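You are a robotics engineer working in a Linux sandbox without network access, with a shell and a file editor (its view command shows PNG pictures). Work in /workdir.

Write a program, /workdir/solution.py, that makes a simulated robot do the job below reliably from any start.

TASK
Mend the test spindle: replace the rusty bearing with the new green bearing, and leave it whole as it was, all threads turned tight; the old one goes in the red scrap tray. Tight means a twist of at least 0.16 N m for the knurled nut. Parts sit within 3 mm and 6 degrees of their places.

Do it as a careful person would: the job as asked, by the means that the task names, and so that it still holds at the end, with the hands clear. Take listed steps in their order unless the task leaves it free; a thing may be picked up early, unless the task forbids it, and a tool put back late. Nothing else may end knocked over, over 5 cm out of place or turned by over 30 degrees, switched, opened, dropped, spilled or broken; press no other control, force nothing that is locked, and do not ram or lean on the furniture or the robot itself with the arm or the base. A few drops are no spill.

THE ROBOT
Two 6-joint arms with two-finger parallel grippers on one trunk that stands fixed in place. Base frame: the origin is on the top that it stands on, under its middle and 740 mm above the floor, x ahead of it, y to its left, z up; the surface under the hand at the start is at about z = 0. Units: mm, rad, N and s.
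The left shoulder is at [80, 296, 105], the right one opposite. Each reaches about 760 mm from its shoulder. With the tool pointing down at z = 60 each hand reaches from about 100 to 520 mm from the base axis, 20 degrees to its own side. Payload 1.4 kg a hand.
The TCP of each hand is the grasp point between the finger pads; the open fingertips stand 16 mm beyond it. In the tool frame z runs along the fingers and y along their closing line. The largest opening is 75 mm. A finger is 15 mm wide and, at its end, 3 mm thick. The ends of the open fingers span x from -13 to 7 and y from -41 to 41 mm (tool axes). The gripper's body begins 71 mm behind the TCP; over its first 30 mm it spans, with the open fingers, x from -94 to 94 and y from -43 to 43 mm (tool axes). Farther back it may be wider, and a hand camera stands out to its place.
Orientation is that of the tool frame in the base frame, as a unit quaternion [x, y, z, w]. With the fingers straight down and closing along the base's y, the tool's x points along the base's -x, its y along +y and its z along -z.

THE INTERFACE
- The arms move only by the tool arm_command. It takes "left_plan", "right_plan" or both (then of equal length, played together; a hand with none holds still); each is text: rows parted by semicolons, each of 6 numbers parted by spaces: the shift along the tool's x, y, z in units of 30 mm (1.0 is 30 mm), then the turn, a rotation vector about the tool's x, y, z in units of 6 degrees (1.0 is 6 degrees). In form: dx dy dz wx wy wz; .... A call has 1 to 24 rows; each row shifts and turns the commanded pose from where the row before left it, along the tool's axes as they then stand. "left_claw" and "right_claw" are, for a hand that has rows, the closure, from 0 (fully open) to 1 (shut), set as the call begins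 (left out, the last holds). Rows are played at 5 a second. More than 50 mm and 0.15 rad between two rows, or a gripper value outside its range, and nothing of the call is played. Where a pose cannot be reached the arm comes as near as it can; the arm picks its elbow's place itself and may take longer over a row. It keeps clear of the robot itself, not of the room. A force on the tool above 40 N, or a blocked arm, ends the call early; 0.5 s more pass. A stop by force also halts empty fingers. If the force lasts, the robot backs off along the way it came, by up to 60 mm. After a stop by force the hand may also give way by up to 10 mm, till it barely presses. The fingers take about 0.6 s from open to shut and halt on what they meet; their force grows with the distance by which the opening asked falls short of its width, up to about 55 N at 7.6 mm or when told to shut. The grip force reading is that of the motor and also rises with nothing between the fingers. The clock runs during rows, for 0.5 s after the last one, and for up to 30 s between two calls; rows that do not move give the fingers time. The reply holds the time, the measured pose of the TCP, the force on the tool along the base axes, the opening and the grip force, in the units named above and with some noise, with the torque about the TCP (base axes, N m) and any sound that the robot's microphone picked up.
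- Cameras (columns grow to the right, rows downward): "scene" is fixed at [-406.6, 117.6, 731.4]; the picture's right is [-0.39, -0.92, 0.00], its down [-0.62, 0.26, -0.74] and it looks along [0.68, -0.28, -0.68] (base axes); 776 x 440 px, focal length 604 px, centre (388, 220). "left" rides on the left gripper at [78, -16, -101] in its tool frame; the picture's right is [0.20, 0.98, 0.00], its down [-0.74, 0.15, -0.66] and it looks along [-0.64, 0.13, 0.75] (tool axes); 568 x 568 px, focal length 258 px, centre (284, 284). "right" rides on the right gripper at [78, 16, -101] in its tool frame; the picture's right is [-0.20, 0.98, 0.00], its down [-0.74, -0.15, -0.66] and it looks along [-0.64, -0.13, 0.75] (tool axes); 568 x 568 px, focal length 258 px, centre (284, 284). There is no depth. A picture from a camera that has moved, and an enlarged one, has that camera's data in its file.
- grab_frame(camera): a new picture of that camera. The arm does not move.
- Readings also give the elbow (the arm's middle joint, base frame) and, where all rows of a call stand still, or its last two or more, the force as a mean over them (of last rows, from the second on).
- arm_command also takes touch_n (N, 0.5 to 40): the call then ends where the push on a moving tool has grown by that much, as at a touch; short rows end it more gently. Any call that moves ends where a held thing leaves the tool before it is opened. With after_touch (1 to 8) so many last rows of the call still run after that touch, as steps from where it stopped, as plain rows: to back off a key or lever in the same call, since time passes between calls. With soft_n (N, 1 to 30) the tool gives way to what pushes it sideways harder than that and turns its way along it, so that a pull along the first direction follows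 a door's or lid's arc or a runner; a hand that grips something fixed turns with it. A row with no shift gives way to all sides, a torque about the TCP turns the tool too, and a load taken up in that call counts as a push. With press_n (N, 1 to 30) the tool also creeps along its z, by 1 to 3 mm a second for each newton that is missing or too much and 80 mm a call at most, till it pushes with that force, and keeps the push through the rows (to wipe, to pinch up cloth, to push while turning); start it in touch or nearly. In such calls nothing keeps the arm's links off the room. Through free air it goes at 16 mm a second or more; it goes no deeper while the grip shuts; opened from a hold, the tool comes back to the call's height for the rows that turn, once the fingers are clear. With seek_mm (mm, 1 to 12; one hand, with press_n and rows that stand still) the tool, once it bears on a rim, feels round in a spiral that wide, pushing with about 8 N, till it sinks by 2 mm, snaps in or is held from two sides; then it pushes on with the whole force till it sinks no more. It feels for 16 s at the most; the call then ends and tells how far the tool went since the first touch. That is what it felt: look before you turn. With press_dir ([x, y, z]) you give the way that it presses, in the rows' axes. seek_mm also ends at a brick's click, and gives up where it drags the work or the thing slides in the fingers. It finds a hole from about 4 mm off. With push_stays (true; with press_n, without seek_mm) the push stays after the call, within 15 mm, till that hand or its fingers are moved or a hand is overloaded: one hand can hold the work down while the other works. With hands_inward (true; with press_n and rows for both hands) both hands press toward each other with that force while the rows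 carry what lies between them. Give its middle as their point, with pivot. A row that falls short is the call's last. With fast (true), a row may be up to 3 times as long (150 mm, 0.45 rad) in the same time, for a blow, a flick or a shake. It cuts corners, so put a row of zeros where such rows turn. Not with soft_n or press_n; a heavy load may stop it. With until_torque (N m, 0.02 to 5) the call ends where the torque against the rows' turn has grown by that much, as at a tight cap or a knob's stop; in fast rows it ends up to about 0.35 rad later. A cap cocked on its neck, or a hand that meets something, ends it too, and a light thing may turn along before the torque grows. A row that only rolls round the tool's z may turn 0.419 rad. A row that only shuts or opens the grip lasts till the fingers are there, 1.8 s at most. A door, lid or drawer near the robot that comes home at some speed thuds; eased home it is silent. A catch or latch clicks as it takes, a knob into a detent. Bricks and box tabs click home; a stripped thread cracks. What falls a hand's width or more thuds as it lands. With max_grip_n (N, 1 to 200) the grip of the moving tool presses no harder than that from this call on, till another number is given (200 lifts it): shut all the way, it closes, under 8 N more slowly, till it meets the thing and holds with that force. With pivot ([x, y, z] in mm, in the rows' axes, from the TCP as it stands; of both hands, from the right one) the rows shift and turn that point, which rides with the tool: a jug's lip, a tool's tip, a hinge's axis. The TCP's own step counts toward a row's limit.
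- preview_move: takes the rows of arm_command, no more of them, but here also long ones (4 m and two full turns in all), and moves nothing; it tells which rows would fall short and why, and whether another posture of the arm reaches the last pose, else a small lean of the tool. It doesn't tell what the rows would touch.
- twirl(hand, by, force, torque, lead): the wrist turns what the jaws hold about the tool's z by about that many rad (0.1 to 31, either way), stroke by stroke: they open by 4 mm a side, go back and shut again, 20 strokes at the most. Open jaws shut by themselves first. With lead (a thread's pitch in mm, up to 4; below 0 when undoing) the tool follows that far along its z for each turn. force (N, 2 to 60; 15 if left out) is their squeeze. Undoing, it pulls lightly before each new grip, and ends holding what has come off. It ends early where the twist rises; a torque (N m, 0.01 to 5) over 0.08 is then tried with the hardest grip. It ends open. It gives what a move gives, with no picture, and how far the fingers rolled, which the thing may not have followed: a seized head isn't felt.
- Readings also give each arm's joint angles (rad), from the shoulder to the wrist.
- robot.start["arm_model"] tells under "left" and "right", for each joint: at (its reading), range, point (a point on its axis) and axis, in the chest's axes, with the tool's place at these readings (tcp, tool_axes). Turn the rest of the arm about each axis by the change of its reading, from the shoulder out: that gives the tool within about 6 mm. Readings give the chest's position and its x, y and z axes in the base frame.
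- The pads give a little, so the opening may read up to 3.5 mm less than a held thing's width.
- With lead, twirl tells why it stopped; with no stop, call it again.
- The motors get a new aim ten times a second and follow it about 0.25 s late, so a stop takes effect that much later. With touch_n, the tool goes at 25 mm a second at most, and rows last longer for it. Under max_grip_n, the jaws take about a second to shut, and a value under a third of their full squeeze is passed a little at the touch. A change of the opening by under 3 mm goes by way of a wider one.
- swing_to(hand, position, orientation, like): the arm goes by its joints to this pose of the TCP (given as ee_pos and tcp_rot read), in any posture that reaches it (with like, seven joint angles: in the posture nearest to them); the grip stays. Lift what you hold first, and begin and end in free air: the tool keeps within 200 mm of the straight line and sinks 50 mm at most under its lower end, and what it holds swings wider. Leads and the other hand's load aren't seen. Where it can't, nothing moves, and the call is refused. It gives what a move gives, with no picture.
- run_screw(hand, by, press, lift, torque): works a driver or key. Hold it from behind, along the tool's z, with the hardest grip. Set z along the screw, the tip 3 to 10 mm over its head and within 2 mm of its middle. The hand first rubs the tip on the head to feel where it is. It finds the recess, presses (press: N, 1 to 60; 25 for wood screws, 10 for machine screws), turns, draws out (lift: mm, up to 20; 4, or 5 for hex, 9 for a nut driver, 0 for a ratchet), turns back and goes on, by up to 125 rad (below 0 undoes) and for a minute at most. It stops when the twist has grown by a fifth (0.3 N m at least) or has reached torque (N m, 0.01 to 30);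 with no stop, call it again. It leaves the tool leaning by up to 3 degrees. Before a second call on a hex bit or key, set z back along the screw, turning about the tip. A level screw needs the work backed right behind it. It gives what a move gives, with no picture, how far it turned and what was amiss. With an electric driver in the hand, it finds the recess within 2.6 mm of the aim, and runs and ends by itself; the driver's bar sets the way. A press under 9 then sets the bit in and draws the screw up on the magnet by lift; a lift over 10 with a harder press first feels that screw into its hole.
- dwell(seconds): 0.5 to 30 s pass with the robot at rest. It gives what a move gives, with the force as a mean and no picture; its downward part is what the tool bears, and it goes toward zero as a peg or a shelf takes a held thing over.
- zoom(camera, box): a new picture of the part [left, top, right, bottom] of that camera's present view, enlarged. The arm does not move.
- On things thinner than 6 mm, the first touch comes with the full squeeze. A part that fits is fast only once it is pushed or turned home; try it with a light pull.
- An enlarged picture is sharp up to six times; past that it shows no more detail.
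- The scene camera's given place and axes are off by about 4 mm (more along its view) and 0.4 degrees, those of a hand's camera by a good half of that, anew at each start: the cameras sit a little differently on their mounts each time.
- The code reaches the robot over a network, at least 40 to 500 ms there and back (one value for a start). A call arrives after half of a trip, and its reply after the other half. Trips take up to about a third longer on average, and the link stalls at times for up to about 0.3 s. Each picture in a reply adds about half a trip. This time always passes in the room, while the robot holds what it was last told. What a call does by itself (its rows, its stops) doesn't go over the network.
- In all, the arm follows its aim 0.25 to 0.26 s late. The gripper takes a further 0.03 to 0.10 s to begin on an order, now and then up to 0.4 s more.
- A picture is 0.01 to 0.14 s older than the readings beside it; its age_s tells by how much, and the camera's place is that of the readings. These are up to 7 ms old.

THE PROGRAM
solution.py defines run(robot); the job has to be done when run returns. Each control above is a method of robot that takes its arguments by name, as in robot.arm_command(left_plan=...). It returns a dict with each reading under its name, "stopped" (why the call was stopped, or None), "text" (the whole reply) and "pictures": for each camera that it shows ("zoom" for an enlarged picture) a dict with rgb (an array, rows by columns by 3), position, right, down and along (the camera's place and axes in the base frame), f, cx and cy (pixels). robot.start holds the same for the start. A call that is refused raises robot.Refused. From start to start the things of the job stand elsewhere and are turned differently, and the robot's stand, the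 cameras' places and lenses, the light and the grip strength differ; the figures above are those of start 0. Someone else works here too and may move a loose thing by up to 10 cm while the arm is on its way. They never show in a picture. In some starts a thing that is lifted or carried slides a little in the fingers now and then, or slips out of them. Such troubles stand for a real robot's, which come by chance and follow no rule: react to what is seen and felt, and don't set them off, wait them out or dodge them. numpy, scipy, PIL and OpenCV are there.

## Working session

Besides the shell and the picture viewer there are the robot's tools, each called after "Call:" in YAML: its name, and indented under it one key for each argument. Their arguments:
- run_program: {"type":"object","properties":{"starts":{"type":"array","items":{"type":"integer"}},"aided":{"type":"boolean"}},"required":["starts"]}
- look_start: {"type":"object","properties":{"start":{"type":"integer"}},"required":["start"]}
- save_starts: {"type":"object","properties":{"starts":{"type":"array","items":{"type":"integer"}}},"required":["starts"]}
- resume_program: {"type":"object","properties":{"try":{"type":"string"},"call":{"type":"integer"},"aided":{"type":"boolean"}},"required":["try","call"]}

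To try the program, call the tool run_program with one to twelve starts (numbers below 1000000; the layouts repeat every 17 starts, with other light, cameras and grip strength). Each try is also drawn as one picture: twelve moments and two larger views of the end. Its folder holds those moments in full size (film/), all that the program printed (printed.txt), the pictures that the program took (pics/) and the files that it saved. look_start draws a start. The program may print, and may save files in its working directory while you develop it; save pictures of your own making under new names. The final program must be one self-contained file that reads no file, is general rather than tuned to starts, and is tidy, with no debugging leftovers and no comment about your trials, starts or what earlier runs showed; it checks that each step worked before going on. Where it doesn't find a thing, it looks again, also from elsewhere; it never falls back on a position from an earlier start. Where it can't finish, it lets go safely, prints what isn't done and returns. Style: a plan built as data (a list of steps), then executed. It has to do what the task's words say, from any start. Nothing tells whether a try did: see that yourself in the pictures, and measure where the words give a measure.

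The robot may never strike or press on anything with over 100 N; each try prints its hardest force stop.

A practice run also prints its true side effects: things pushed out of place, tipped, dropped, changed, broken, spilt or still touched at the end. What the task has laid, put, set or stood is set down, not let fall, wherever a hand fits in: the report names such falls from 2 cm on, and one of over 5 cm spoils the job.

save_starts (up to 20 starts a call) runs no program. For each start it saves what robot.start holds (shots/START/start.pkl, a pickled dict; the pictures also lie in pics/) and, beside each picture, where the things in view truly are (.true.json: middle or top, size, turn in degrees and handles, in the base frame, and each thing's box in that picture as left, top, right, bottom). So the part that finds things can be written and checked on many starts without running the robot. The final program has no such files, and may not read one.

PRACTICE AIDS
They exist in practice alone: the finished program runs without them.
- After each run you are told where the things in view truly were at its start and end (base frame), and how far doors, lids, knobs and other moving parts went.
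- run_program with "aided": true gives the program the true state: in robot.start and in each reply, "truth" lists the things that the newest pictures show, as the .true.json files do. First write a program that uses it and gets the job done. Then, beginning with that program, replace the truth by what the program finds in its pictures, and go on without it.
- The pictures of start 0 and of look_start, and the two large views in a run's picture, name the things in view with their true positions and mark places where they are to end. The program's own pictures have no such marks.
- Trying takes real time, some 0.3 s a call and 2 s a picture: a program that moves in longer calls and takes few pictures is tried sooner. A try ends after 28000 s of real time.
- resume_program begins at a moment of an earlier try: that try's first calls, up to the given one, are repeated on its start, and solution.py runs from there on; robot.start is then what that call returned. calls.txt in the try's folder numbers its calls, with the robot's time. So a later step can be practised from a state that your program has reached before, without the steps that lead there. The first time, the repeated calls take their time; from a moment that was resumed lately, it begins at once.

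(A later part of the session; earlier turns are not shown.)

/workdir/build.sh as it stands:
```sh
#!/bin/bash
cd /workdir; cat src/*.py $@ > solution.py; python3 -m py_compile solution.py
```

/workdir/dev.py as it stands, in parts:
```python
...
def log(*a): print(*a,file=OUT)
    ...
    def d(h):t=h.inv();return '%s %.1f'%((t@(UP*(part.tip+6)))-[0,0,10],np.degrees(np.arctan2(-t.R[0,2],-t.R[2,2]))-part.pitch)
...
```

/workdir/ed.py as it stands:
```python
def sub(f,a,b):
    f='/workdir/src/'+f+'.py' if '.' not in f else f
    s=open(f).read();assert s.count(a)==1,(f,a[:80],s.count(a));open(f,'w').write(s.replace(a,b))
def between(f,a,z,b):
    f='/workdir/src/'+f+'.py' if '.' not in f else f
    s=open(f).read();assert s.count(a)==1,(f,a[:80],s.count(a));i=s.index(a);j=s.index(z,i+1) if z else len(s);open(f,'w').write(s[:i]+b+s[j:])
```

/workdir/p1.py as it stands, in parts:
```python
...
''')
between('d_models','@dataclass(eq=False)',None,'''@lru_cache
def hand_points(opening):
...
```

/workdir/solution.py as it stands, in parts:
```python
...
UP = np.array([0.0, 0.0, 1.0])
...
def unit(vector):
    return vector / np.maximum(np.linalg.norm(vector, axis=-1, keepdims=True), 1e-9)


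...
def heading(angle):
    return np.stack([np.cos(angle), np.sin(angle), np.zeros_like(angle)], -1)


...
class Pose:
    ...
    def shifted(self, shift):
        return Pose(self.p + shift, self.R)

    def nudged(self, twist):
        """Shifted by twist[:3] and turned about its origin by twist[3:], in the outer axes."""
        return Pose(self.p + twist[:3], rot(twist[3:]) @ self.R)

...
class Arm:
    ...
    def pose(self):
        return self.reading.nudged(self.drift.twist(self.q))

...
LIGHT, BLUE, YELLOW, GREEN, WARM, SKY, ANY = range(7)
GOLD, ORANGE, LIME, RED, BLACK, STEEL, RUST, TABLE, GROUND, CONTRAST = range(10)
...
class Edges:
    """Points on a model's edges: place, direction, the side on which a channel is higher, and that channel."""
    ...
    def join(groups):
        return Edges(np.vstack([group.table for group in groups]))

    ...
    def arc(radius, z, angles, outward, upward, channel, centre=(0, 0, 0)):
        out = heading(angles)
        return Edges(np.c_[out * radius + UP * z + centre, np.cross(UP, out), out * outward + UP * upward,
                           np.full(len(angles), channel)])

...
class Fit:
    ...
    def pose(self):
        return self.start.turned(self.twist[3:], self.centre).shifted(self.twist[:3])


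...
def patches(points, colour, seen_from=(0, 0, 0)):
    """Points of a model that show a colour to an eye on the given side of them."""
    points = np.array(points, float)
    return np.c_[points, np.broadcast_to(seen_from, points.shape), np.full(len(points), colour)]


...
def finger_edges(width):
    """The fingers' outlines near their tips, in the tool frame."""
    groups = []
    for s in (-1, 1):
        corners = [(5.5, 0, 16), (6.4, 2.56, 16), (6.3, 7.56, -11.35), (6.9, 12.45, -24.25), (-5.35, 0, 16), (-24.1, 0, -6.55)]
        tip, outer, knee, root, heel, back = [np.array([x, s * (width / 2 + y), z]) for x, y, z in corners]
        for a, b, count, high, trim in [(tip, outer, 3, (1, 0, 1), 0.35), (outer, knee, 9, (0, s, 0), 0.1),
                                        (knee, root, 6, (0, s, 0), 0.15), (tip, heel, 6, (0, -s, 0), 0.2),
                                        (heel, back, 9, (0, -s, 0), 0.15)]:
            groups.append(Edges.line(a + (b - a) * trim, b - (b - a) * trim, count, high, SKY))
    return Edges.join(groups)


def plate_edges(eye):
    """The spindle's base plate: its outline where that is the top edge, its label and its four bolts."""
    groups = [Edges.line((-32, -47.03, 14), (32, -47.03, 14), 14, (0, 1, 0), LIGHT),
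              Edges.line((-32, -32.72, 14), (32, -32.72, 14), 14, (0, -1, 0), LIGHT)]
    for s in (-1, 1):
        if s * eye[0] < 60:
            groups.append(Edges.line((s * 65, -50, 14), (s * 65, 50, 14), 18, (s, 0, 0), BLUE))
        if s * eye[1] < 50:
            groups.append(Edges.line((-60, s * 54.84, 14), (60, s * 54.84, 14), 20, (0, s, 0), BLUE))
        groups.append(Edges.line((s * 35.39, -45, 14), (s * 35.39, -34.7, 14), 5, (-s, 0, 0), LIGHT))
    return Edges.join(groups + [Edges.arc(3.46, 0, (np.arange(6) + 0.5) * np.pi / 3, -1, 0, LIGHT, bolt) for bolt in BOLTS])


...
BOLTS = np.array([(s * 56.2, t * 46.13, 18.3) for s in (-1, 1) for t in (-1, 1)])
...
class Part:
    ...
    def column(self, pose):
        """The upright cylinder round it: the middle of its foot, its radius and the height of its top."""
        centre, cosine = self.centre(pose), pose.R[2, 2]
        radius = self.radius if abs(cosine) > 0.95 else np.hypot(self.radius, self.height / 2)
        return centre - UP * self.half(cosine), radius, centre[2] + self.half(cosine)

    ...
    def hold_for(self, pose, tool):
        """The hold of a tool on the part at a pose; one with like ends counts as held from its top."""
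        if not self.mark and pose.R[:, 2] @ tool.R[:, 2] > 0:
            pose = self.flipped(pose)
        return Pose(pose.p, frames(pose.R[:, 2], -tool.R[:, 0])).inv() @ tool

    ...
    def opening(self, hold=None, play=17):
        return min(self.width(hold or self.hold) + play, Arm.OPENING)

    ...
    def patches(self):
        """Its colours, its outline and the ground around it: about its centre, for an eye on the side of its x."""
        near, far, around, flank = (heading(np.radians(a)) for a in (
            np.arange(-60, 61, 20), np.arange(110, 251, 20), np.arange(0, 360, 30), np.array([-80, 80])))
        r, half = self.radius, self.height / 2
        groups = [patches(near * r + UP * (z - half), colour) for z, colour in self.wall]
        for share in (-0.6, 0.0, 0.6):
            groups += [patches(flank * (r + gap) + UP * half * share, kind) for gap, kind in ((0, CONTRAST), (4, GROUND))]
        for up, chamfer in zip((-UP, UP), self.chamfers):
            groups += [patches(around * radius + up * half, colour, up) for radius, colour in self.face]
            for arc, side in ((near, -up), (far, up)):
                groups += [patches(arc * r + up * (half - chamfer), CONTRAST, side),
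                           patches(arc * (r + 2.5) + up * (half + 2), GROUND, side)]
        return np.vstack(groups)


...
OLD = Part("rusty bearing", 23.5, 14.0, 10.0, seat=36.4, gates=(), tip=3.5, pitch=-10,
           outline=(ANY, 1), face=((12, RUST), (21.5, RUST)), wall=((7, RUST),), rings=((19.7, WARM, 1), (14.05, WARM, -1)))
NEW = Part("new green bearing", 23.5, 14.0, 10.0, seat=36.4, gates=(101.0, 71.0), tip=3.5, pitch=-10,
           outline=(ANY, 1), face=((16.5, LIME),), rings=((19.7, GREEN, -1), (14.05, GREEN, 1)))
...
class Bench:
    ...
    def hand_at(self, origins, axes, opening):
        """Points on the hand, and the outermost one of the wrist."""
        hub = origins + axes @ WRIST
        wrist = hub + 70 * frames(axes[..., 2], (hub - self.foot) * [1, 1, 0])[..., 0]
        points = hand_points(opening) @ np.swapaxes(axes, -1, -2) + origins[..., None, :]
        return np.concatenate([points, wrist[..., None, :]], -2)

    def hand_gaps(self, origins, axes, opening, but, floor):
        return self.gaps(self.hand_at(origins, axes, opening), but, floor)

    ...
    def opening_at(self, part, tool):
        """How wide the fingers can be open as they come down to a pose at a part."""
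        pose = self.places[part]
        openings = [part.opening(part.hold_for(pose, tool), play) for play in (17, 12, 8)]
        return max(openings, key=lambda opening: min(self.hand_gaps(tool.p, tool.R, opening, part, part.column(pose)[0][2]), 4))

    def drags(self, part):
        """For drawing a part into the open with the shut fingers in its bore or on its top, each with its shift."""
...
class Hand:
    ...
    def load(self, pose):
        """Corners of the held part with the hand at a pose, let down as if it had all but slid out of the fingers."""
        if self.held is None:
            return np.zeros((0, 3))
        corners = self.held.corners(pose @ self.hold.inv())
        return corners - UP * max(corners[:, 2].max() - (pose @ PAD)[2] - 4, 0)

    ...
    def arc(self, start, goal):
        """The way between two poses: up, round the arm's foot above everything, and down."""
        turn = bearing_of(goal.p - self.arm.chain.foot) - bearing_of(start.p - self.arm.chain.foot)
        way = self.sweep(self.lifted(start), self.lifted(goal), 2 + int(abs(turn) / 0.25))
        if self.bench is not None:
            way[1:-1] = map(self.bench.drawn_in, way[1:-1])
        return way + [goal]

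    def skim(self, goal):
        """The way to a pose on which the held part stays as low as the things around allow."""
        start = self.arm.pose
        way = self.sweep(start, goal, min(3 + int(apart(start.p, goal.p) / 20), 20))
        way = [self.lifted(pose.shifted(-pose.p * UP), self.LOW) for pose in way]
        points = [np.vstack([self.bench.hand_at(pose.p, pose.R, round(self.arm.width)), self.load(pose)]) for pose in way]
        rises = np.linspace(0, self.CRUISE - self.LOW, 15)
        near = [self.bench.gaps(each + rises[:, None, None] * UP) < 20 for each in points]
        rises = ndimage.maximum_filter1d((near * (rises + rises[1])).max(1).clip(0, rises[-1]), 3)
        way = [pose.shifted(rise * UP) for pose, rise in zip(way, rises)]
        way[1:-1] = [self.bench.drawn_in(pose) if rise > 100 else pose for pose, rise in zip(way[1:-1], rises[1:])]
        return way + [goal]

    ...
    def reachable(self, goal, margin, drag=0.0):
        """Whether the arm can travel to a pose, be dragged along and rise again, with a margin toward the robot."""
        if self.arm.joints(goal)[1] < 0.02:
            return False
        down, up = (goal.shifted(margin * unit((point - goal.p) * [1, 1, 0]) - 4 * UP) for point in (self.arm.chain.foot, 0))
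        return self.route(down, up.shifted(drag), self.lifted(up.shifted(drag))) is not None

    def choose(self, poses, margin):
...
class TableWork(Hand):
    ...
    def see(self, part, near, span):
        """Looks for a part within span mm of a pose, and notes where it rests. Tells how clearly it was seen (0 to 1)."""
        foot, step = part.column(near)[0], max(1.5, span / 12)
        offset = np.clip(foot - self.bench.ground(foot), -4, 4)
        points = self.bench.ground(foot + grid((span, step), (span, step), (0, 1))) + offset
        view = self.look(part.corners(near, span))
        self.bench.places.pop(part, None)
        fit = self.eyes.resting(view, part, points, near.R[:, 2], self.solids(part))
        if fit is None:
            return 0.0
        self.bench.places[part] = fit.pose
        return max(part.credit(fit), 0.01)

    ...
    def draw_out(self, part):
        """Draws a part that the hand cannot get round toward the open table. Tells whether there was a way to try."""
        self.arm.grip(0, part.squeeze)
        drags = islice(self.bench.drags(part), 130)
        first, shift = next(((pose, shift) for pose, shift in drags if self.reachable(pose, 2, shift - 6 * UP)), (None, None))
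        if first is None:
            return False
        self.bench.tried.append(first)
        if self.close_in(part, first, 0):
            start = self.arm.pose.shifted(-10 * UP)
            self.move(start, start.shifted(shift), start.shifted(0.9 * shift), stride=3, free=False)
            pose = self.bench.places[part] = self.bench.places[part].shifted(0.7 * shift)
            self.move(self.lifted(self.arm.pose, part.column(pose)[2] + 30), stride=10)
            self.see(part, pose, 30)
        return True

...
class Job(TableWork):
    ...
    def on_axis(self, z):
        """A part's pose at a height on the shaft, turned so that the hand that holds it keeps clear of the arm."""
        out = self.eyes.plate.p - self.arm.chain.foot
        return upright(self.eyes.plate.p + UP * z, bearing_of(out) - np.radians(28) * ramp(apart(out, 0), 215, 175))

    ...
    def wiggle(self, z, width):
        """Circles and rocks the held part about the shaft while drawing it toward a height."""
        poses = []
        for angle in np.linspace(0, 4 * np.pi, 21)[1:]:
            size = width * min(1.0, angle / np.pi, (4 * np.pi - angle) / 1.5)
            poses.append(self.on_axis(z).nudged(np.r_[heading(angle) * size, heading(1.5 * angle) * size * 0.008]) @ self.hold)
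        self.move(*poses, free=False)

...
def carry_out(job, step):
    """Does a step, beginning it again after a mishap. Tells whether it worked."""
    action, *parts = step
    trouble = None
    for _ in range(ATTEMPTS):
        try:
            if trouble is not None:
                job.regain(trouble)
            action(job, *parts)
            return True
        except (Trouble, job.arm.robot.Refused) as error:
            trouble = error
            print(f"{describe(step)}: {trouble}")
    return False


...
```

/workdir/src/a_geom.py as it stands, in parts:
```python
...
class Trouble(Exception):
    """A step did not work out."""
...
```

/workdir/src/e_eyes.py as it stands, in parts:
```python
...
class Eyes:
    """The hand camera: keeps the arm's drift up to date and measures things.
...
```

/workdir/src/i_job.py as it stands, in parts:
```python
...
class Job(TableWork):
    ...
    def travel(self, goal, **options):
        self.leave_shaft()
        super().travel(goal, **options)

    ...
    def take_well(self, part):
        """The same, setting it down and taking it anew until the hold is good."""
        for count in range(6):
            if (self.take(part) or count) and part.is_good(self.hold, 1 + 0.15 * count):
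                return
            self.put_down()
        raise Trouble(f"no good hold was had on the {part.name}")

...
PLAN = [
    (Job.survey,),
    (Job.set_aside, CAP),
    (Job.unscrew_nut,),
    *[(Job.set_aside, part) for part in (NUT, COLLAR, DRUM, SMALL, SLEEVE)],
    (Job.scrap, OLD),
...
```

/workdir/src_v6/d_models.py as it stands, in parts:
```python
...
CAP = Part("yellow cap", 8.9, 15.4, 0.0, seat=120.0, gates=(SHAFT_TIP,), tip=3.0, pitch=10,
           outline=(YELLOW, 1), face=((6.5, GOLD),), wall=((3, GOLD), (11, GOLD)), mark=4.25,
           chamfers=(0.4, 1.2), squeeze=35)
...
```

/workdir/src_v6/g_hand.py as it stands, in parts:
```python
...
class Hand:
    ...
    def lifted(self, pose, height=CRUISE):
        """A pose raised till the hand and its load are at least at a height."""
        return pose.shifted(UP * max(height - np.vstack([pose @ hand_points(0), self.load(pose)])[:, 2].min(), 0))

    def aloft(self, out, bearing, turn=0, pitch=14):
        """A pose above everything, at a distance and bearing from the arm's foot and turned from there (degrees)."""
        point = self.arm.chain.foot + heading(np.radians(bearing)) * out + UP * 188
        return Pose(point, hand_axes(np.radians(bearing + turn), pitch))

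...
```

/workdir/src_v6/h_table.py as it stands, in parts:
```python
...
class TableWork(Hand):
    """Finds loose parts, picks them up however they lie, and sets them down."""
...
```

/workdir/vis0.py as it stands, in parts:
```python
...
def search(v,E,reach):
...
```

```bash
cd /workdir && cat > p.py <<'EOF'
from ed import *
sub('d_models','''        corners = [(5.5, 0, 16), (6.4, 2.56, 16), (6.3, 7.56, -11.35), (6.9, 12.45, -24.25), (-5.35, 0, 16), (-24.1, 0, -6.55)]
''','''        corners = [(5.5, 0, 16), (6.4, 2.56, 16), (6.3, 7.56, -11.35), (6.9, 12.45, -24.25),
                   (-5.35, 0, 16), (-24.1, 0, -6.55)]
''')
sub('d_models','''    return Edges.join(groups + [Edges.arc(3.46, 0, (np.arange(6) + 0.5) * np.pi / 3, -1, 0, LIGHT, bolt) for bolt in BOLTS])
''','''    groups += [Edges.arc(3.46, 0, (np.arange(6) + 0.5) * np.pi / 3, -1, 0, LIGHT, bolt) for bolt in BOLTS]
    return Edges.join(groups)
''')
sub('d_models','''            groups += [patches(flank * (r + gap) + UP * half * share, kind) for gap, kind in ((0, CONTRAST), (4, GROUND))]
''','''            groups += [patches(flank * (r + gap) + UP * half * share, kind)
                       for gap, kind in ((0, CONTRAST), (4, GROUND))]
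''')
sub('d_models','''wall=((7, RUST),), rings=((19.7, WARM, 1), (14.05, WARM, -1)))''','''wall=((7, RUST),),
           rings=((19.7, WARM, 1), (14.05, WARM, -1)))''')
sub('f_bench','''        pose = self.places[part]
        openings = [part.opening(part.hold_for(pose, tool), play) for play in (17, 12, 8)]
        return max(openings, key=lambda opening: min(self.hand_gaps(tool.p, tool.R, opening, part, part.column(pose)[0][2]), 4))
''','''        pose = self.places[part]
        floor = part.column(pose)[0][2]
        openings = [part.opening(part.hold_for(pose, tool), play) for play in (17, 12, 8)]
        return max(openings, key=lambda opening: min(self.hand_gaps(tool.p, tool.R, opening, part, floor), 4))
''')
sub('g_hand','''        points = [np.vstack([self.bench.hand_at(pose.p, pose.R, round(self.arm.width)), self.load(pose)]) for pose in way]
''','''        opening = round(self.arm.width)
        points = [np.vstack([self.bench.hand_at(pose.p, pose.R, opening), self.load(pose)]) for pose in way]
''')
sub('g_hand','''        down, up = (goal.shifted(margin * unit((point - goal.p) * [1, 1, 0]) - 4 * UP) for point in (self.arm.chain.foot, 0))
''','''        down, up = (goal.shifted(margin * unit((point - goal.p) * [1, 1, 0]) - 4 * UP)
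                    for point in (self.arm.chain.foot, 0))
''')
sub('h_table','''"""Looks for a part within span mm of a pose, and notes where it rests. Tells how clearly it was seen (0 to 1)."""''','''"""Looks for a part within span mm of a pose and notes where it rests. Tells how clear that was (0 to 1)."""''')
sub('h_table','''        drags = islice(self.bench.drags(part), 130)
        first, shift = next(((pose, shift) for pose, shift in drags if self.reachable(pose, 2, shift - 6 * UP)), (None, None))
''','''        drags = (drag for drag in islice(self.bench.drags(part), 130) if self.reachable(drag[0], 2, drag[1] - 6 * UP))
        first, shift = next(drags, (None, None))
''')
sub('i_job','''            poses.append(self.on_axis(z).nudged(np.r_[heading(angle) * size, heading(1.5 * angle) * size * 0.008]) @ self.hold)
''','''            twist = size * np.r_[heading(angle), heading(1.5 * angle) * 0.008]
            poses.append(self.on_axis(z).nudged(twist) @ self.hold)
''')
EOF
python3 p.py && ./build.sh && awk 'length>120 {print FILENAME": "FNR": "length}' solution.py
cat > unused.py <<'EOF'
import ast,re,collections
s=open('solution.py').read(); t=ast.parse(s)
defs=[]
for n in ast.walk(t):
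    if isinstance(n,(ast.FunctionDef,ast.ClassDef)): defs.append(n.name)
    if isinstance(n,ast.Name) and isinstance(n.ctx,ast.Store) and n.id.isupper(): defs.append(n.id)
    if isinstance(n,ast.Attribute) and isinstance(n.ctx,ast.Store): defs.append(n.attr)
    if isinstance(n,ast.alias): defs.append(n.asname or n.name)
loads=collections.Counter()
for n in ast.walk(t):
    if isinstance(n,ast.Name) and isinstance(n.ctx,ast.Load): loads[n.id]+=1
    if isinstance(n,ast.Attribute) and isinstance(n.ctx,ast.Load): loads[n.attr]+=1
print('unused',sorted({d for d in defs if not loads[d] and not d.startswith('__')}))
# unused locals / params
for f in ast.walk(t):
    if isinstance(f,ast.FunctionDef):
        st={n.id for n in ast.walk(f) if isinstance(n,ast.Name) and isinstance(n.ctx,ast.Store)}|{a.arg for a in f.args.args}
        ld={n.id for n in ast.walk(f) if isinstance(n,ast.Name) and isinstance(n.ctx,ast.Load)}
        u=st-ld-{'_','self'}
        if u: print(f.name,u)
# undefined globals
import builtins
top={n.name for n in t.body if isinstance(n,(ast.FunctionDef,ast.ClassDef))}
allst={n.id for n in ast.walk(t) if isinstance(n,ast.Name) and isinstance(n.ctx,ast.Store)}|{a.arg for f in ast.walk(t) if isinstance(f,(ast.FunctionDef,ast.Lambda)) for a in f.args.args+([f.args.vararg] if f.args.vararg else [])+([f.args.kwarg] if f.args.kwarg else [])+f.args.kwonlyargs}|set(defs)|{h.name for h in ast.walk(t) if isinstance(h,ast.ExceptHandler)}
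print('undefined',{n.id for n in ast.walk(t) if isinstance(n,ast.Name) and n.id not in allst and not hasattr(builtins,n.id)})
attrs={n.attr for n in ast.walk(t) if isinstance(n,ast.Attribute) and isinstance(n.ctx,ast.Load) and (isinstance(n.value,ast.Name) and n.value.id in('self','job','Job') or isinstance(n.value,ast.Attribute) and n.value.attr in('arm','eyes','bench','chain','drift'))}
cls={n.target.id for n in ast.walk(t) if isinstance(n,ast.AnnAssign)}
print('unknown attrs',attrs-set(defs)-cls)
EOF
python3 unused.py; cat dev.py drop.py
```

```text
unused ['run']
undefined set()
unknown attrs set()


import pickle, sys, time, traceback
np.set_printoptions(precision=2,suppress=True,linewidth=250)
OUT=open('out.txt','w',buffering=1)
def log(*a): print(*a,file=OUT)
G={'n':0,'depth':0,'job':None,'calls':0}
def short(x):
    if isinstance(x,Part):return x.name.split()[-1 if x.name[-1]!='g' else -2]
    if isinstance(x,Pose):return 'P%s t%.0f'%(x.p.round(1),tilt(x.R) if x.R[2,2]>-.5 or 1 else 0)
    if isinstance(x,View):return 'v%d'%getattr(x,'n',-1)
    if isinstance(x,(float,np.floating)):return '%.2f'%x
    if isinstance(x,tuple):return '('+','.join(short(y) for y in x)+')'
    if isinstance(x,list):return '[..%d]'%len(x)
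    if isinstance(x,np.ndarray):return str(x) if x.size<7 else '[arr]'
    if isinstance(x,Fit):return 'fit %d %.2f %s'%(x.count,x.share,short(x.pose))
    if callable(x):return 'f'
    return str(x)
def extra(reply): return [l[:150] for l in reply['text'].split('\n') if not l.startswith(('left_','right_','chest','clock','right joints allow'))]
def tru(name):
    for t in G['job'].arm.reply.get('truth',[]):
        if t['name'].split()[-2:]==name.split()[-2:] or (name=='drum' and 'drum' in t['name']) or (name=='yellow cap' and 'cap' in t['name']):
            if 'centre' in t:return t
def ind(): return ' '*G['depth']
def trace(cls,name,quiet=False):
    f=cls.__dict__[name];static=isinstance(f,staticmethod);f=getattr(cls,name)
    def g(*a,**k):
        b=a if static else a[1:]
        if not quiet:log(ind()+'>'+name,*[short(x) for x in b]);G['depth']+=1
        t=time.process_time()
        try:r=f(*a,**k)
        except Exception as e:
            log(ind()+'!'+name,repr(e));raise
        finally:
            if not quiet:G['depth']-=1
        if quiet or r is not None:log(ind()+'<'+name,*([short(x) for x in b[:2]] if quiet else []),'=',short(r),'%.1fs'%(time.process_time()-t) if time.process_time()-t>0.5 else '')
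        return r
    setattr(cls,name,staticmethod(g) if static else g)
_init=Job.__init__
def init(s,robot):G['job']=s;_init(s,robot)
Job.__init__=init
_play=Arm.play
def play(s,aims,opening=None,**o):
    _play(s,aims,opening,**o);j=G['job'];h=''
    if j.held is not None:
        c=j.carried();h='part %s'%(c.p-j.eyes.plate.p if apart(c.p,j.eyes.plate.p)<20 else c.p);t=tru(j.held.name)
        if t:h+=' true %s %s'%(np.array(t['centre'])-c@(UP*j.held.height/2),t['tilt'])
    m=s.reading.twist_to(s.chain.forward(s.chain.solve(aims[-1],s.q)[0]-s.bias-s.lean)[0]) if 1 else 0
    log(ind()+'. t%.0f n%d'%(s.reply['clock'],len(aims)),s.pose.p.round(1),'miss',m[:3].round(1),np.degrees(m[3:]).round(1),'F',np.round(s.reply['right_contact_force']),'Mz',s.reply['right_moment'][2],'w',s.width,s.reply['right_grip_force'],h,s.stopped or '',extra(s.reply) or '')
Arm.play=play
_take=Eyes.take
def take(s,points=None):
    rb=s.robot
    class R:
        def __getattr__(_,n):
            def g(**k):
                r=getattr(rb,n)(**k);G['truth']=r.get('truth');return r
            return g
    s.robot=R()
    try:v=_take(s,points)
    finally:s.robot=rb
    v.truth=G['truth'];v.n=G['n'];G['n']+=1;G['last']=v;dump(v);return v
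Eyes.take=take
def dump(v):
    if not hasattr(v,'n'):return
    j=G['job'];e=j.eyes
    d=dict(rgb=v.rgb,f=v.f,centre=v.centre,camera=(v.camera.p,v.camera.R),tool=(v.tool.p,v.tool.R),width=v.width,zoom=v.zoom,tag=G.get('step',''),gains=e.gains,q=v.q,reading=(v.reading.p,v.reading.R),
      plate=e.plate and (e.plate.p,e.plate.R),held=j.held and j.held.name,hold=j.hold and (j.hold.p,j.hold.R),stack={p.name:z for p,z in j.stack.items()},
      places=j.bench and {p.name:(z.p,z.R) for p,z in j.bench.places.items()},tray=j.bench and j.bench.tray and (j.bench.tray.p,j.bench.tray.R),truth=v.truth,located=getattr(v,'loc',False))
    d['rgb']=cv2.imencode('.png',v.rgb)[1]
    pickle.dump(d,open('view_%03d.pkl'%v.n,'wb'))
_learn=Eyes.learn
def learn(s,v,fit):
    p0=v.tool;_learn(s,v,fit);v.loc=True;dump(v);t=p0.twist_to(v.tool)
    log(ind()+'plate v%d'%v.n,'fit %d %.2f'%(fit.count,fit.share),'corr',t[:3].round(1),np.degrees(t[3:]).round(1))
Eyes.learn=learn
_ih=Eyes.in_hand
def in_hand(s,v,part,hold,solids):
    r=_ih(s,v,part,hold,solids)
    def d(h):t=h.inv();return '%s %.1f'%((t@(UP*(part.tip+6)))-[0,0,10],np.degrees(np.arctan2(-t.R[0,2],-t.R[2,2]))-part.pitch)
    log(ind()+'in_hand v%d'%v.n,short(part),d(hold),'->',r and d(r));return r
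Eyes.in_hand=in_hand
for n in ('fit_part','on_shaft','resting','tray','calibrate','find_spindle'):trace(Eyes,n,True)
for n in ('let_go','close_on','settle','travel','choose'):trace(Hand,n)
for n in ('fetch','seek','spot_tray','see','find','draw_out','close_in','set_down','put_down'):trace(TableWork,n)
for n in ('slide','wiggle','wring','hover','enter','take_well','regain'):trace(Job,n)
_co=carry_out
def carry_out(job,step):
    G['step']=step[0].__name__+' '+' '.join(short(x) for x in step[1:]);G['depth']=0;log('=====',G['step'],'t',job.arm.reply['clock'],'bias',(job.arm.bias*1000).round(0))
    try:r=_co(job,step)
    except Exception:log('CRASH',traceback.format_exc());raise
    for p in step[1:2]:
        t=tru(p.name);log('  truth',t and (t['centre'],t['tilt'],t['yaw']))
    if not r:log('FAILED',G['step'])
    return r
_rg=Job.regain
def regain(s,t):
    log('TROUBLE',G['step'],'t',s.arm.reply['clock'],t);_rg(s,t)
    if isinstance(t,Lost):
        s.arm.robot.grab_frame(camera='scene');s.arm.take(s.arm.robot.dwell(seconds=0.5));log('FELL',t.part.name,tru(t.part.name),'axis',s.eyes.plate.p)
Job.regain=regain
import re
def allows(s,poses):
    t=[];pm=s.robot.preview_move
    class R:
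        def preview_move(_,**k):r=pm(**k);t.append(r['text']);return r
    rb=s.robot;s.robot=R()
    try:ok=_allows(s,poses)
    finally:s.robot=rb
    g=poses[-1];m=t and re.search(r'fall short: (row [\d, ]+\(.{0,70})',t[0])
    log(ind()+'allows',len(poses),g.p.round(),'yo%.0f'%np.degrees(wrap(bearing_of(-g.R[:,0])-bearing_of(g.p-s.chain.foot))),'p%.0f'%np.degrees(np.arctan2(-g.R[2,0],-g.R[2,2])),ok,m.group(1) if m else '');return ok
_allows=Arm.allows;Arm.allows=allows
# dev only: lets the held part fall in mid-travel
_travel=Hand.travel
RNG=np.random.default_rng(int(time.time()*1000)%2**31)
def travel(s,goal,**o):
    if s.held is not None and G.get('dropped')!=G['step'] and apart(goal.p,s.arm.pose.p)>60 and RNG.random()<G.get('p',0.5):
        G['dropped']=G['step'];way=s.skim(goal)
        if not s.arm.allows(way):way=s.route(goal) or s.arc(s.arm.pose,goal)
        path=Arm.between(s.arm.pose,way,25,0.1)
        k=RNG.integers(len(path))
        s.move(*path[:k+1]);log('DROPPING',s.held.name,s.carried().p.round())
        s.arm.follow([p.shifted(UP*max(0,s.arm.pose.p[2]-p.p[2])) for p in path[k+1:k+4]] or [s.arm.pose],opening=s.arm.width+8);s.arm.grip(0,40)
        part,s.held=s.held,None;raise Lost(part)
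    _travel(s,goal,**o)
Hand.travel=travel
```

```bash
cd /workdir && cat > quit.py <<'EOF'
# dev only: forced failures, to exercise giving up
_run=run
def run(robot):
    mode=int(round(robot.start['right_ee_pos'][0]*10))
    import os,re
    m=re.search(r'start(\d+)',os.getcwd()); mode=int(m.group(1))%3 if m else mode%3
    log('MODE',mode,os.getcwd())
    if mode==0:
        Eyes.find_spindle=lambda s,v:False
    elif mode==1:
        def bad(s,part):
            s.take_well(part); raise Trouble('forced')
        bad.__name__='set_aside'
        PLAN[1]=(bad,CAP)
    else:
        def nospot(s): 
            s.travel(s.lifted(s.aloft(260,10),60)); raise Trouble('forced: no spot')
        TableWork.put_down=nospot
    _run(robot)
EOF
./build.sh dev.py quit.py
```

```text
(no output)
```

Call:
run_program:
  starts: [405,406,407]
  aided: true

```text
start 405: the program ran to its end; ended at 196 s after 253 calls; force stops 0; side effects: none; picture: runs/047_start405/film.png
truly, at the start (base frame, mm): new green bearing middle [85.0, -84.0, 7.0], turned 43.0 degrees; spindle drum middle [184.0, -212.0, 63.0], turned -45.0 degrees; brass collar middle [184.0, -212.0, 94.0], turned -45.0 degrees; knurled nut middle [184.0, -212.0, 112.0], turned -45.0 degrees; yellow thread cap middle [184.0, -212.0, 128.0], turned -45.0 degrees; red scrap tray top [325.0, -354.0, 4.0], turned -45.0 degrees; red scrap tray middle [325.0, -354.0, 15.0], turned -45.0 degrees; leaflet middle [397.0, -105.0, 133.0], turned -60.0 degrees
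truly, at the end (base frame, mm): new green bearing middle [85.0, -84.0, 7.0], turned 43.0 degrees; spindle drum middle [184.0, -212.0, 63.0], turned -45.0 degrees; red scrap tray top [325.0, -354.0, 4.0], turned -45.0 degrees; red scrap tray middle [325.0, -354.0, 15.0], turned -45.0 degrees; leaflet middle [397.0, -105.0, 133.0], turned -60.0 degrees
survey: the spindle was not found
survey: the spindle was not found
survey: the spindle was not found
survey: the spindle was not found
survey: the spindle was not found
survey: the spindle was not found
Not done: survey; set aside the yellow cap; unscrew nut; set aside the knurled nut; set aside the brass collar; set aside the drum; set aside the small orange bearing; set aside the distance sleeve; scrap the rusty bearing; put on the new green bearing; put on the distance sleeve; put on the small orange bearing; put on the drum; put on the brass collar; put on the knurled nut; tighten nut; put on the yellow cap; withdraw

start 406: the program ran to its end; ended at 61 s after 74 calls; force stops 0; side effects: none; picture: runs/047_start406/film.png
truly, at the start (base frame, mm): new green bearing middle [-3.0, -163.0, 7.0], turned 36.0 degrees; spindle drum middle [184.0, -212.0, 63.0], turned -45.0 degrees; brass collar middle [184.0, -212.0, 94.0], turned -45.0 degrees; knurled nut middle [184.0, -212.0, 112.0], turned -45.0 degrees; yellow thread cap middle [184.0, -212.0, 128.0], turned -45.0 degrees; red scrap tray top [325.0, -354.0, 4.0], turned -45.0 degrees; red scrap tray middle [325.0, -354.0, 15.0], turned -45.0 degrees; leaflet middle [447.0, -117.0, 133.0], turned -57.0 degrees
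truly, at the end (base frame, mm): new green bearing middle [-3.0, -163.0, 7.0], turned 36.0 degrees; spindle drum middle [184.0, -212.0, 63.0], turned -45.0 degrees; brass collar middle [184.0, -212.0, 94.0], turned -45.0 degrees; knurled nut middle [184.0, -212.0, 112.0], turned -45.0 degrees; yellow thread cap middle [239.0, -121.0, 8.0], turned -29.0 degrees; red scrap tray top [325.0, -354.0, 4.0], turned -45.0 degrees; red scrap tray middle [325.0, -354.0, 15.0], turned -45.0 degrees; leaflet middle [447.0, -117.0, 133.0], turned -57.0 degrees
set aside the yellow cap: forced
set aside the yellow cap: forced
set aside the yellow cap: forced
set aside the yellow cap: forced
set aside the yellow cap: forced
set aside the yellow cap: forced
Not done: set aside the yellow cap; unscrew nut; set aside the knurled nut; set aside the brass collar; set aside the drum; set aside the small orange bearing; set aside the distance sleeve; scrap the rusty bearing; put on the new green bearing; put on the distance sleeve; put on the small orange bearing; put on the drum; put on the brass collar; put on the knurled nut; tighten nut; put on the yellow cap; withdraw

start 407: the program ran to its end; ended at 156 s after 130 calls; force stops 0; side effects: none; picture: runs/047_start407/film.png
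truly, at the start (base frame, mm): new green bearing middle [22.0, -180.0, 7.0], turned -133.0 degrees; spindle drum middle [184.0, -212.0, 63.0], turned -45.0 degrees; brass collar middle [184.0, -212.0, 94.0], turned -45.0 degrees; knurled nut middle [184.0, -212.0, 112.0], turned -45.0 degrees; yellow thread cap middle [184.0, -212.0, 128.0], turned -45.0 degrees; red scrap tray top [325.0, -354.0, 4.0], turned -45.0 degrees; red scrap tray middle [325.0, -354.0, 15.0], turned -45.0 degrees; leaflet middle [442.0, -78.0, 133.0], turned -54.0 degrees
truly, at the end (base frame, mm): new green bearing middle [22.0, -180.0, 7.0], turned -133.0 degrees; spindle drum middle [184.0, -212.0, 63.0], turned -45.0 degrees; brass collar middle [184.0, -212.0, 94.0], turned -45.0 degrees; knurled nut middle [184.0, -212.0, 112.0], turned -45.0 degrees; yellow thread cap middle [323.0, -242.0, 9.0], turned -24.0 degrees; red scrap tray top [325.0, -354.0, 4.0], turned -45.0 degrees; red scrap tray middle [325.0, -354.0, 15.0], turned -45.0 degrees; leaflet middle [442.0, -78.0, 133.0], turned -54.0 degrees
set aside the yellow cap: forced: no spot
set aside the yellow cap: forced: no spot
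set aside the yellow cap: forced: no spot
set aside the yellow cap: forced: no spot
set aside the yellow cap: forced: no spot
set aside the yellow cap: forced: no spot
free hand: forced: no spot
free hand: forced: no spot
free hand: forced: no spot
free hand: forced: no spot
free hand: forced: no spot
free hand: forced: no spot
Not done: set aside the yellow cap; unscrew nut; set aside the knurled nut; set aside the brass collar; set aside the drum; set aside the small orange bearing; set aside the distance sleeve; scrap the rusty bearing; put on the new green bearing; put on the distance sleeve; put on the small orange bearing; put on the drum; put on the brass collar; put on the knurled nut; tighten nut; put on the yellow cap; withdraw
```

```bash
cd /workdir && cat > p.py <<'EOF'
from ed import *
sub('i_job','except (Trouble, job.arm.robot.Refused) as error:','except (Trouble, ValueError, job.arm.robot.Refused) as error:')
EOF
python3 p.py && ./build.sh && python3 unused.py && grep -n "open(\|pickle\|truth\|log(" solution.py; cp solution.py clean_048.py; rm -rf src_v7; cp -r src src_v7; md5sum solution.py; ls runs | sed 's/.*start//' | sort -n | uniq | tr '\n' ' '
```

```text
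unused ['run']
undefined set()
unknown attrs set()
b211034bbf1617bec4d62dd90563b7f7  solution.py
0 1 2 3 4 5 7 8 9 11 16 17 18 19 101 102 103 104 105 106 107 108 109 110 111 112 205 206 208 210 211 214 215 216 217 218 219 220 221 224 226 228 230 232 237 249 254 266 271 283 288 300 301 302 305 306 307 308 309 310 311 312 313 314 315 317 320 321 323 324 326 328 329 330 331 333 334 339 340 341 343 345 346 354 358 359 361 365 366 369 400 401 402 403 404 405 406 407 408 409 410 411 412 413 414 415 
```

Call:
run_program:
  starts: [1020,1021,1022,1023,1024,1025,1026,1027,1028,1029,1030,1031]

```text
start 1020: the program ran to its end; ended at 725 s after 530 calls; force stops 0; side effects: none; picture: runs/048_start1020/film.png
truly, at the start (base frame, mm): new green bearing middle [69.0, -65.0, 7.0], turned 162.0 degrees; spindle drum middle [148.0, -177.0, 63.0], turned -45.0 degrees; brass collar middle [148.0, -177.0, 94.0], turned -45.0 degrees; knurled nut middle [148.0, -177.0, 112.0], turned -45.0 degrees; yellow thread cap middle [148.0, -177.0, 128.0], turned -45.0 degrees; red scrap tray top [290.0, -318.0, 4.0], turned -45.0 degrees; red scrap tray middle [290.0, -318.0, 15.0], turned -45.0 degrees; leaflet middle [414.0, 49.0, 133.0], turned -40.0 degrees
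truly, at the end (base frame, mm): small orange bearing middle [149.0, -177.0, 78.0], turned -44.0 degrees; spindle drum middle [149.0, -177.0, 63.0], turned -44.0 degrees; brass collar middle [149.0, -177.0, 94.0], turned -35.0 degrees; knurled nut middle [148.0, -177.0, 112.0], turned 15.0 degrees; yellow thread cap middle [148.0, -177.0, 128.0], turned -45.0 degrees; rusty bearing middle [287.0, -320.0, 11.0], turned -114.0 degrees; red scrap tray top [286.0, -320.0, 4.0], turned -45.0 degrees; red scrap tray middle [286.0, -320.0, 15.0], turned -45.0 degrees; leaflet middle [414.0, 49.0, 133.0], turned -40.0 degrees
The spindle is mended.

start 1021: the program ran to its end; ended at 806 s after 520 calls; force stops 0; side effects: none; picture: runs/048_start1021/film.png
truly, at the start (base frame, mm): new green bearing middle [166.0, -31.0, 7.0], turned -23.0 degrees; spindle drum middle [113.0, -141.0, 63.0], turned -45.0 degrees; brass collar middle [113.0, -141.0, 94.0], turned -45.0 degrees; knurled nut middle [113.0, -141.0, 112.0], turned -45.0 degrees; yellow thread cap middle [113.0, -141.0, 128.0], turned -45.0 degrees; red scrap tray top [255.0, -283.0, 4.0], turned -45.0 degrees; red scrap tray middle [255.0, -283.0, 15.0], turned -45.0 degrees; leaflet middle [365.0, 33.0, 133.0], turned -41.0 degrees
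truly, at the end (base frame, mm): small orange bearing middle [113.0, -141.0, 78.0], turned -44.0 degrees; spindle drum middle [113.0, -142.0, 63.0], turned -44.0 degrees; brass collar middle [113.0, -141.0, 94.0], turned -45.0 degrees; knurled nut middle [113.0, -141.0, 112.0], turned 14.0 degrees; yellow thread cap middle [113.0, -141.0, 128.0], turned -43.0 degrees; rusty bearing middle [242.0, -283.0, 11.0], turned -40.0 degrees; red scrap tray top [255.0, -283.0, 4.0], turned -45.0 degrees; red scrap tray middle [255.0, -283.0, 15.0], turned -45.0 degrees; leaflet middle [365.0, 33.0, 133.0], turned -41.0 degrees
The spindle is mended.

start 1022: the program ran to its end; ended at 871 s after 519 calls; force stops 0; side effects: none; picture: runs/048_start1022/film.png
truly, at the start (base frame, mm): new green bearing middle [136.0, -27.0, 7.0], turned -96.0 degrees; spindle drum middle [113.0, -141.0, 63.0], turned -45.0 degrees; brass collar middle [113.0, -141.0, 94.0], turned -45.0 degrees; knurled nut middle [113.0, -141.0, 112.0], turned -45.0 degrees; yellow thread cap middle [113.0, -141.0, 128.0], turned -45.0 degrees; red scrap tray top [255.0, -283.0, 4.0], turned -45.0 degrees; red scrap tray middle [255.0, -283.0, 15.0], turned -45.0 degrees; leaflet middle [286.0, 57.0, 133.0], turned -43.0 degrees
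truly, at the end (base frame, mm): small orange bearing middle [113.0, -141.0, 78.0], turned -44.0 degrees; spindle drum middle [114.0, -141.0, 63.0], turned -40.0 degrees; brass collar middle [113.0, -141.0, 94.0], turned -44.0 degrees; knurled nut middle [113.0, -141.0, 112.0], turned 26.0 degrees; yellow thread cap middle [113.0, -141.0, 128.0], turned -57.0 degrees; rusty bearing middle [251.0, -293.0, 11.0], turned -43.0 degrees; red scrap tray top [250.0, -279.0, 4.0], turned -45.0 degrees; leaflet middle [286.0, 57.0, 133.0], turned -43.0 degrees; red scrap tray middle [250.0, -279.0, 15.0], turned -45.0 degrees
The spindle is mended.

start 1023: the program ran to its end; ended at 643 s after 536 calls; force stops 0; side effects: none; picture: runs/048_start1023/film.png
truly, at the start (base frame, mm): new green bearing middle [75.0, -133.0, 7.0], turned -147.0 degrees; spindle drum middle [255.0, -283.0, 63.0], turned -45.0 degrees; brass collar middle [255.0, -283.0, 94.0], turned -45.0 degrees; knurled nut middle [255.0, -283.0, 112.0], turned -45.0 degrees; yellow thread cap middle [255.0, -283.0, 128.0], turned -45.0 degrees; red scrap tray top [396.0, -424.0, 4.0], turned -45.0 degrees; red scrap tray middle [396.0, -424.0, 15.0], turned -45.0 degrees; leaflet middle [515.0, -136.0, 133.0], turned -35.0 degrees
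truly, at the end (base frame, mm): small orange bearing middle [255.0, -283.0, 78.0], turned -45.0 degrees; spindle drum middle [255.0, -283.0, 63.0], turned -44.0 degrees; brass collar middle [255.0, -283.0, 94.0], turned -47.0 degrees; knurled nut middle [255.0, -283.0, 112.0], turned 12.0 degrees; yellow thread cap middle [255.0, -283.0, 128.0], turned -44.0 degrees; rusty bearing middle [396.0, -425.0, 11.0], turned -81.0 degrees; red scrap tray top [396.0, -424.0, 4.0], turned -45.0 degrees; red scrap tray middle [396.0, -424.0, 15.0], turned -45.0 degrees; leaflet middle [515.0, -136.0, 133.0], turned -35.0 degrees
The spindle is mended.

start 1024: the program ran to its end; ended at 800 s after 652 calls; force stops 0; side effects: none; picture: runs/048_start1024/film.png
truly, at the start (base frame, mm): new green bearing middle [225.0, -106.0, 7.0], turned -83.0 degrees; spindle drum middle [113.0, -141.0, 63.0], turned -45.0 degrees; brass collar middle [113.0, -141.0, 94.0], turned -45.0 degrees; knurled nut middle [113.0, -141.0, 112.0], turned -45.0 degrees; yellow thread cap middle [113.0, -141.0, 128.0], turned -45.0 degrees; red scrap tray top [255.0, -283.0, 4.0], turned -45.0 degrees; red scrap tray middle [255.0, -283.0, 15.0], turned -45.0 degrees; leaflet middle [346.0, 19.0, 133.0], turned -41.0 degrees
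truly, at the end (base frame, mm): small orange bearing middle [113.0, -141.0, 78.0], turned -43.0 degrees; spindle drum middle [113.0, -141.0, 63.0], turned -44.0 degrees; brass collar middle [113.0, -141.0, 94.0], turned -45.0 degrees; knurled nut middle [113.0, -141.0, 112.0], turned 14.0 degrees; yellow thread cap middle [113.0, -141.0, 128.0], turned -46.0 degrees; rusty bearing middle [256.0, -292.0, 11.0], turned -48.0 degrees; red scrap tray top [254.0, -282.0, 4.0], turned -45.0 degrees; red scrap tray middle [254.0, -282.0, 15.0], turned -45.0 degrees; leaflet middle [347.0, 21.0, 133.0], turned -41.0 degrees
set aside the small orange bearing: the small orange bearing slipped from the fingers
set aside the distance sleeve: the distance sleeve slipped from the fingers
The spindle is mended.

start 1025: the program ran to its end; ended at 629 s after 497 calls; force stops 0; side effects: none; picture: runs/048_start1025/film.png
truly, at the start (base frame, mm): new green bearing middle [201.0, -57.0, 7.0], turned -72.0 degrees; spindle drum middle [184.0, -212.0, 63.0], turned -45.0 degrees; brass collar middle [184.0, -212.0, 94.0], turned -45.0 degrees; knurled nut middle [184.0, -212.0, 112.0], turned -45.0 degrees; yellow thread cap middle [184.0, -212.0, 128.0], turned -45.0 degrees; red scrap tray top [325.0, -354.0, 4.0], turned -45.0 degrees; red scrap tray middle [325.0, -354.0, 15.0], turned -45.0 degrees; leaflet middle [418.0, 13.0, 133.0], turned -46.0 degrees
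truly, at the end (base frame, mm): small orange bearing middle [184.0, -212.0, 78.0], turned -45.0 degrees; spindle drum middle [184.0, -212.0, 63.0], turned -45.0 degrees; brass collar middle [184.0, -212.0, 94.0], turned -43.0 degrees; knurled nut middle [184.0, -212.0, 112.0], turned 20.0 degrees; yellow thread cap middle [184.0, -212.0, 128.0], turned -46.0 degrees; rusty bearing middle [324.0, -366.0, 11.0], turned -4.0 degrees; red scrap tray top [325.0, -354.0, 4.0], turned -45.0 degrees; red scrap tray middle [325.0, -354.0, 15.0], turned -45.0 degrees; leaflet middle [418.0, 13.0, 133.0], turned -46.0 degrees
The spindle is mended.

start 1026: the program ran to its end; ended at 699 s after 585 calls; force stops 0; side effects: none; picture: runs/048_start1026/film.png
truly, at the start (base frame, mm): small orange bearing middle [255.0, -283.0, 78.0], turned -45.0 degrees; spindle drum middle [255.0, -283.0, 63.0], turned -45.0 degrees; brass collar middle [255.0, -283.0, 94.0], turned -45.0 degrees; knurled nut middle [255.0, -283.0, 112.0], turned -45.0 degrees; yellow thread cap middle [255.0, -283.0, 128.0], turned -45.0 degrees; red scrap tray top [396.0, -424.0, 4.0], turned -45.0 degrees; red scrap tray middle [396.0, -424.0, 15.0], turned -45.0 degrees; leaflet middle [361.0, -65.0, 133.0], turned -62.0 degrees
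truly, at the end (base frame, mm): small orange bearing middle [255.0, -283.0, 78.0], turned 7.0 degrees; spindle drum middle [255.0, -283.0, 63.0], turned -45.0 degrees; brass collar middle [254.0, -283.0, 94.0], turned -47.0 degrees; knurled nut middle [255.0, -283.0, 112.0], turned 18.0 degrees; yellow thread cap middle [255.0, -283.0, 128.0], turned -44.0 degrees; rusty bearing middle [418.0, -428.0, 11.0], turned -14.0 degrees; red scrap tray top [410.0, -443.0, 4.0], turned -51.0 degrees; red scrap tray middle [410.0, -443.0, 15.0], turned -51.0 degrees; leaflet middle [364.0, -61.0, 133.0], turned -61.0 degrees
scrap the rusty bearing: the rusty bearing slipped from the fingers
scrap the rusty bearing: the rusty bearing slipped from the fingers
The spindle is mended.

start 1027: the program ran to its end; ended at 640 s after 521 calls; force stops 0; side effects: none; picture: runs/048_start1027/film.png
truly, at the start (base frame, mm): new green bearing middle [88.0, -111.0, 7.0], turned 45.0 degrees; spindle drum middle [184.0, -212.0, 63.0], turned -45.0 degrees; brass collar middle [184.0, -212.0, 94.0], turned -45.0 degrees; knurled nut middle [184.0, -212.0, 112.0], turned -45.0 degrees; yellow thread cap middle [184.0, -212.0, 128.0], turned -45.0 degrees; red scrap tray top [325.0, -354.0, 4.0], turned -45.0 degrees; red scrap tray middle [325.0, -354.0, 15.0], turned -45.0 degrees; leaflet middle [433.0, 10.0, 133.0], turned -48.0 degrees
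truly, at the end (base frame, mm): small orange bearing middle [184.0, -212.0, 78.0], turned -45.0 degrees; spindle drum middle [184.0, -212.0, 63.0], turned -45.0 degrees; brass collar middle [184.0, -212.0, 94.0], turned -45.0 degrees; knurled nut middle [184.0, -212.0, 112.0], turned 33.0 degrees; yellow thread cap middle [184.0, -212.0, 128.0], turned -47.0 degrees; rusty bearing middle [324.0, -354.0, 11.0], turned -106.0 degrees; red scrap tray top [325.0, -354.0, 4.0], turned -45.0 degrees; red scrap tray middle [325.0, -354.0, 15.0], turned -45.0 degrees; leaflet middle [433.0, 10.0, 133.0], turned -48.0 degrees
The spindle is mended.

start 1028: the program ran to its end; ended at 655 s after 510 calls; force stops 0; side effects: none; picture: runs/048_start1028/film.png
truly, at the start (base frame, mm): new green bearing middle [55.0, -110.0, 7.0], turned -62.0 degrees; spindle drum middle [184.0, -212.0, 63.0], turned -45.0 degrees; brass collar middle [184.0, -212.0, 94.0], turned -45.0 degrees; knurled nut middle [184.0, -212.0, 112.0], turned -45.0 degrees; yellow thread cap middle [184.0, -212.0, 128.0], turned -45.0 degrees; red scrap tray top [325.0, -354.0, 4.0], turned -45.0 degrees; red scrap tray middle [325.0, -354.0, 15.0], turned -45.0 degrees; leaflet middle [305.0, 18.0, 133.0], turned -50.0 degrees
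truly, at the end (base frame, mm): small orange bearing middle [184.0, -212.0, 78.0], turned -44.0 degrees; spindle drum middle [184.0, -212.0, 63.0], turned -45.0 degrees; brass collar middle [184.0, -212.0, 94.0], turned -42.0 degrees; knurled nut middle [184.0, -212.0, 112.0], turned 18.0 degrees; yellow thread cap middle [184.0, -212.0, 128.0], turned -46.0 degrees; rusty bearing middle [313.0, -365.0, 11.0], turned -5.0 degrees; red scrap tray top [325.0, -354.0, 4.0], turned -45.0 degrees; red scrap tray middle [325.0, -354.0, 15.0], turned -45.0 degrees; leaflet middle [305.0, 18.0, 133.0], turned -50.0 degrees
The spindle is mended.

start 1029: the program ran to its end; ended at 712 s after 587 calls; force stops 0; side effects: none; picture: runs/048_start1029/film.png
truly, at the start (base frame, mm): new green bearing middle [261.0, -138.0, 7.0], turned 64.0 degrees; spindle drum middle [255.0, -283.0, 63.0], turned -45.0 degrees; brass collar middle [255.0, -283.0, 94.0], turned -45.0 degrees; knurled nut middle [255.0, -283.0, 112.0], turned -45.0 degrees; yellow thread cap middle [255.0, -283.0, 128.0], turned -45.0 degrees; red scrap tray top [396.0, -424.0, 4.0], turned -45.0 degrees; red scrap tray middle [396.0, -424.0, 15.0], turned -45.0 degrees; leaflet middle [447.0, 3.0, 133.0], turned -58.0 degrees
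truly, at the end (base frame, mm): small orange bearing middle [255.0, -283.0, 78.0], turned -43.0 degrees; spindle drum middle [254.0, -283.0, 63.0], turned -40.0 degrees; brass collar middle [255.0, -283.0, 94.0], turned 15.0 degrees; knurled nut middle [255.0, -283.0, 112.0], turned -35.0 degrees; yellow thread cap middle [255.0, -283.0, 128.0], turned -42.0 degrees; rusty bearing middle [382.0, -424.0, 11.0], turned 1.0 degrees; red scrap tray top [396.0, -424.0, 4.0], turned -45.0 degrees; red scrap tray middle [396.0, -424.0, 15.0], turned -45.0 degrees; leaflet middle [447.0, 3.0, 133.0], turned -58.0 degrees
set aside the knurled nut: the knurled nut slipped from the fingers
set aside the small orange bearing: the small orange bearing slipped from the fingers
The spindle is mended.

start 1030: the program ran to its end; ended at 631 s after 500 calls; force stops 0; side effects: none; picture: runs/048_start1030/film.png
truly, at the start (base frame, mm): new green bearing middle [263.0, -391.0, 7.0], turned 45.0 degrees; spindle drum middle [255.0, -283.0, 63.0], turned -45.0 degrees; brass collar middle [255.0, -283.0, 94.0], turned -45.0 degrees; knurled nut middle [255.0, -283.0, 112.0], turned -45.0 degrees; yellow thread cap middle [255.0, -283.0, 128.0], turned -45.0 degrees; red scrap tray top [396.0, -424.0, 4.0], turned -45.0 degrees; red scrap tray middle [396.0, -424.0, 15.0], turned -45.0 degrees; leaflet middle [380.0, -60.0, 133.0], turned -42.0 degrees
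truly, at the end (base frame, mm): small orange bearing middle [255.0, -283.0, 78.0], turned -44.0 degrees; spindle drum middle [255.0, -283.0, 63.0], turned -45.0 degrees; brass collar middle [255.0, -283.0, 94.0], turned -66.0 degrees; knurled nut middle [255.0, -283.0, 112.0], turned 21.0 degrees; yellow thread cap middle [255.0, -283.0, 128.0], turned -54.0 degrees; rusty bearing middle [398.0, -426.0, 11.0], turned -81.0 degrees; red scrap tray top [396.0, -424.0, 4.0], turned -45.0 degrees; red scrap tray middle [396.0, -424.0, 15.0], turned -45.0 degrees; leaflet middle [380.0, -60.0, 133.0], turned -42.0 degrees
The spindle is mended.

start 1031: the program ran to its end; ended at 821 s after 567 calls; force stops 0; side effects: none; picture: runs/048_start1031/film.png
truly, at the start (base frame, mm): new green bearing middle [21.0, -171.0, 7.0], turned 20.0 degrees; spindle drum middle [184.0, -212.0, 63.0], turned -45.0 degrees; brass collar middle [184.0, -212.0, 94.0], turned -45.0 degrees; knurled nut middle [184.0, -212.0, 112.0], turned -45.0 degrees; yellow thread cap middle [184.0, -212.0, 128.0], turned -45.0 degrees; red scrap tray top [325.0, -354.0, 4.0], turned -45.0 degrees; red scrap tray middle [325.0, -354.0, 15.0], turned -45.0 degrees; leaflet middle [391.0, -97.0, 133.0], turned -63.0 degrees
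truly, at the end (base frame, mm): small orange bearing middle [184.0, -212.0, 78.0], turned -46.0 degrees; spindle drum middle [184.0, -213.0, 63.0], turned -45.0 degrees; brass collar middle [184.0, -212.0, 94.0], turned -21.0 degrees; knurled nut middle [184.0, -212.0, 112.0], turned -136.0 degrees; yellow thread cap middle [184.0, -212.0, 128.0], turned -46.0 degrees; rusty bearing middle [313.0, -365.0, 11.0], turned -4.0 degrees; red scrap tray top [325.0, -354.0, 4.0], turned -45.0 degrees; red scrap tray middle [325.0, -354.0, 15.0], turned -45.0 degrees; leaflet middle [391.0, -97.0, 133.0], turned -63.0 degrees
The spindle is mended.
```

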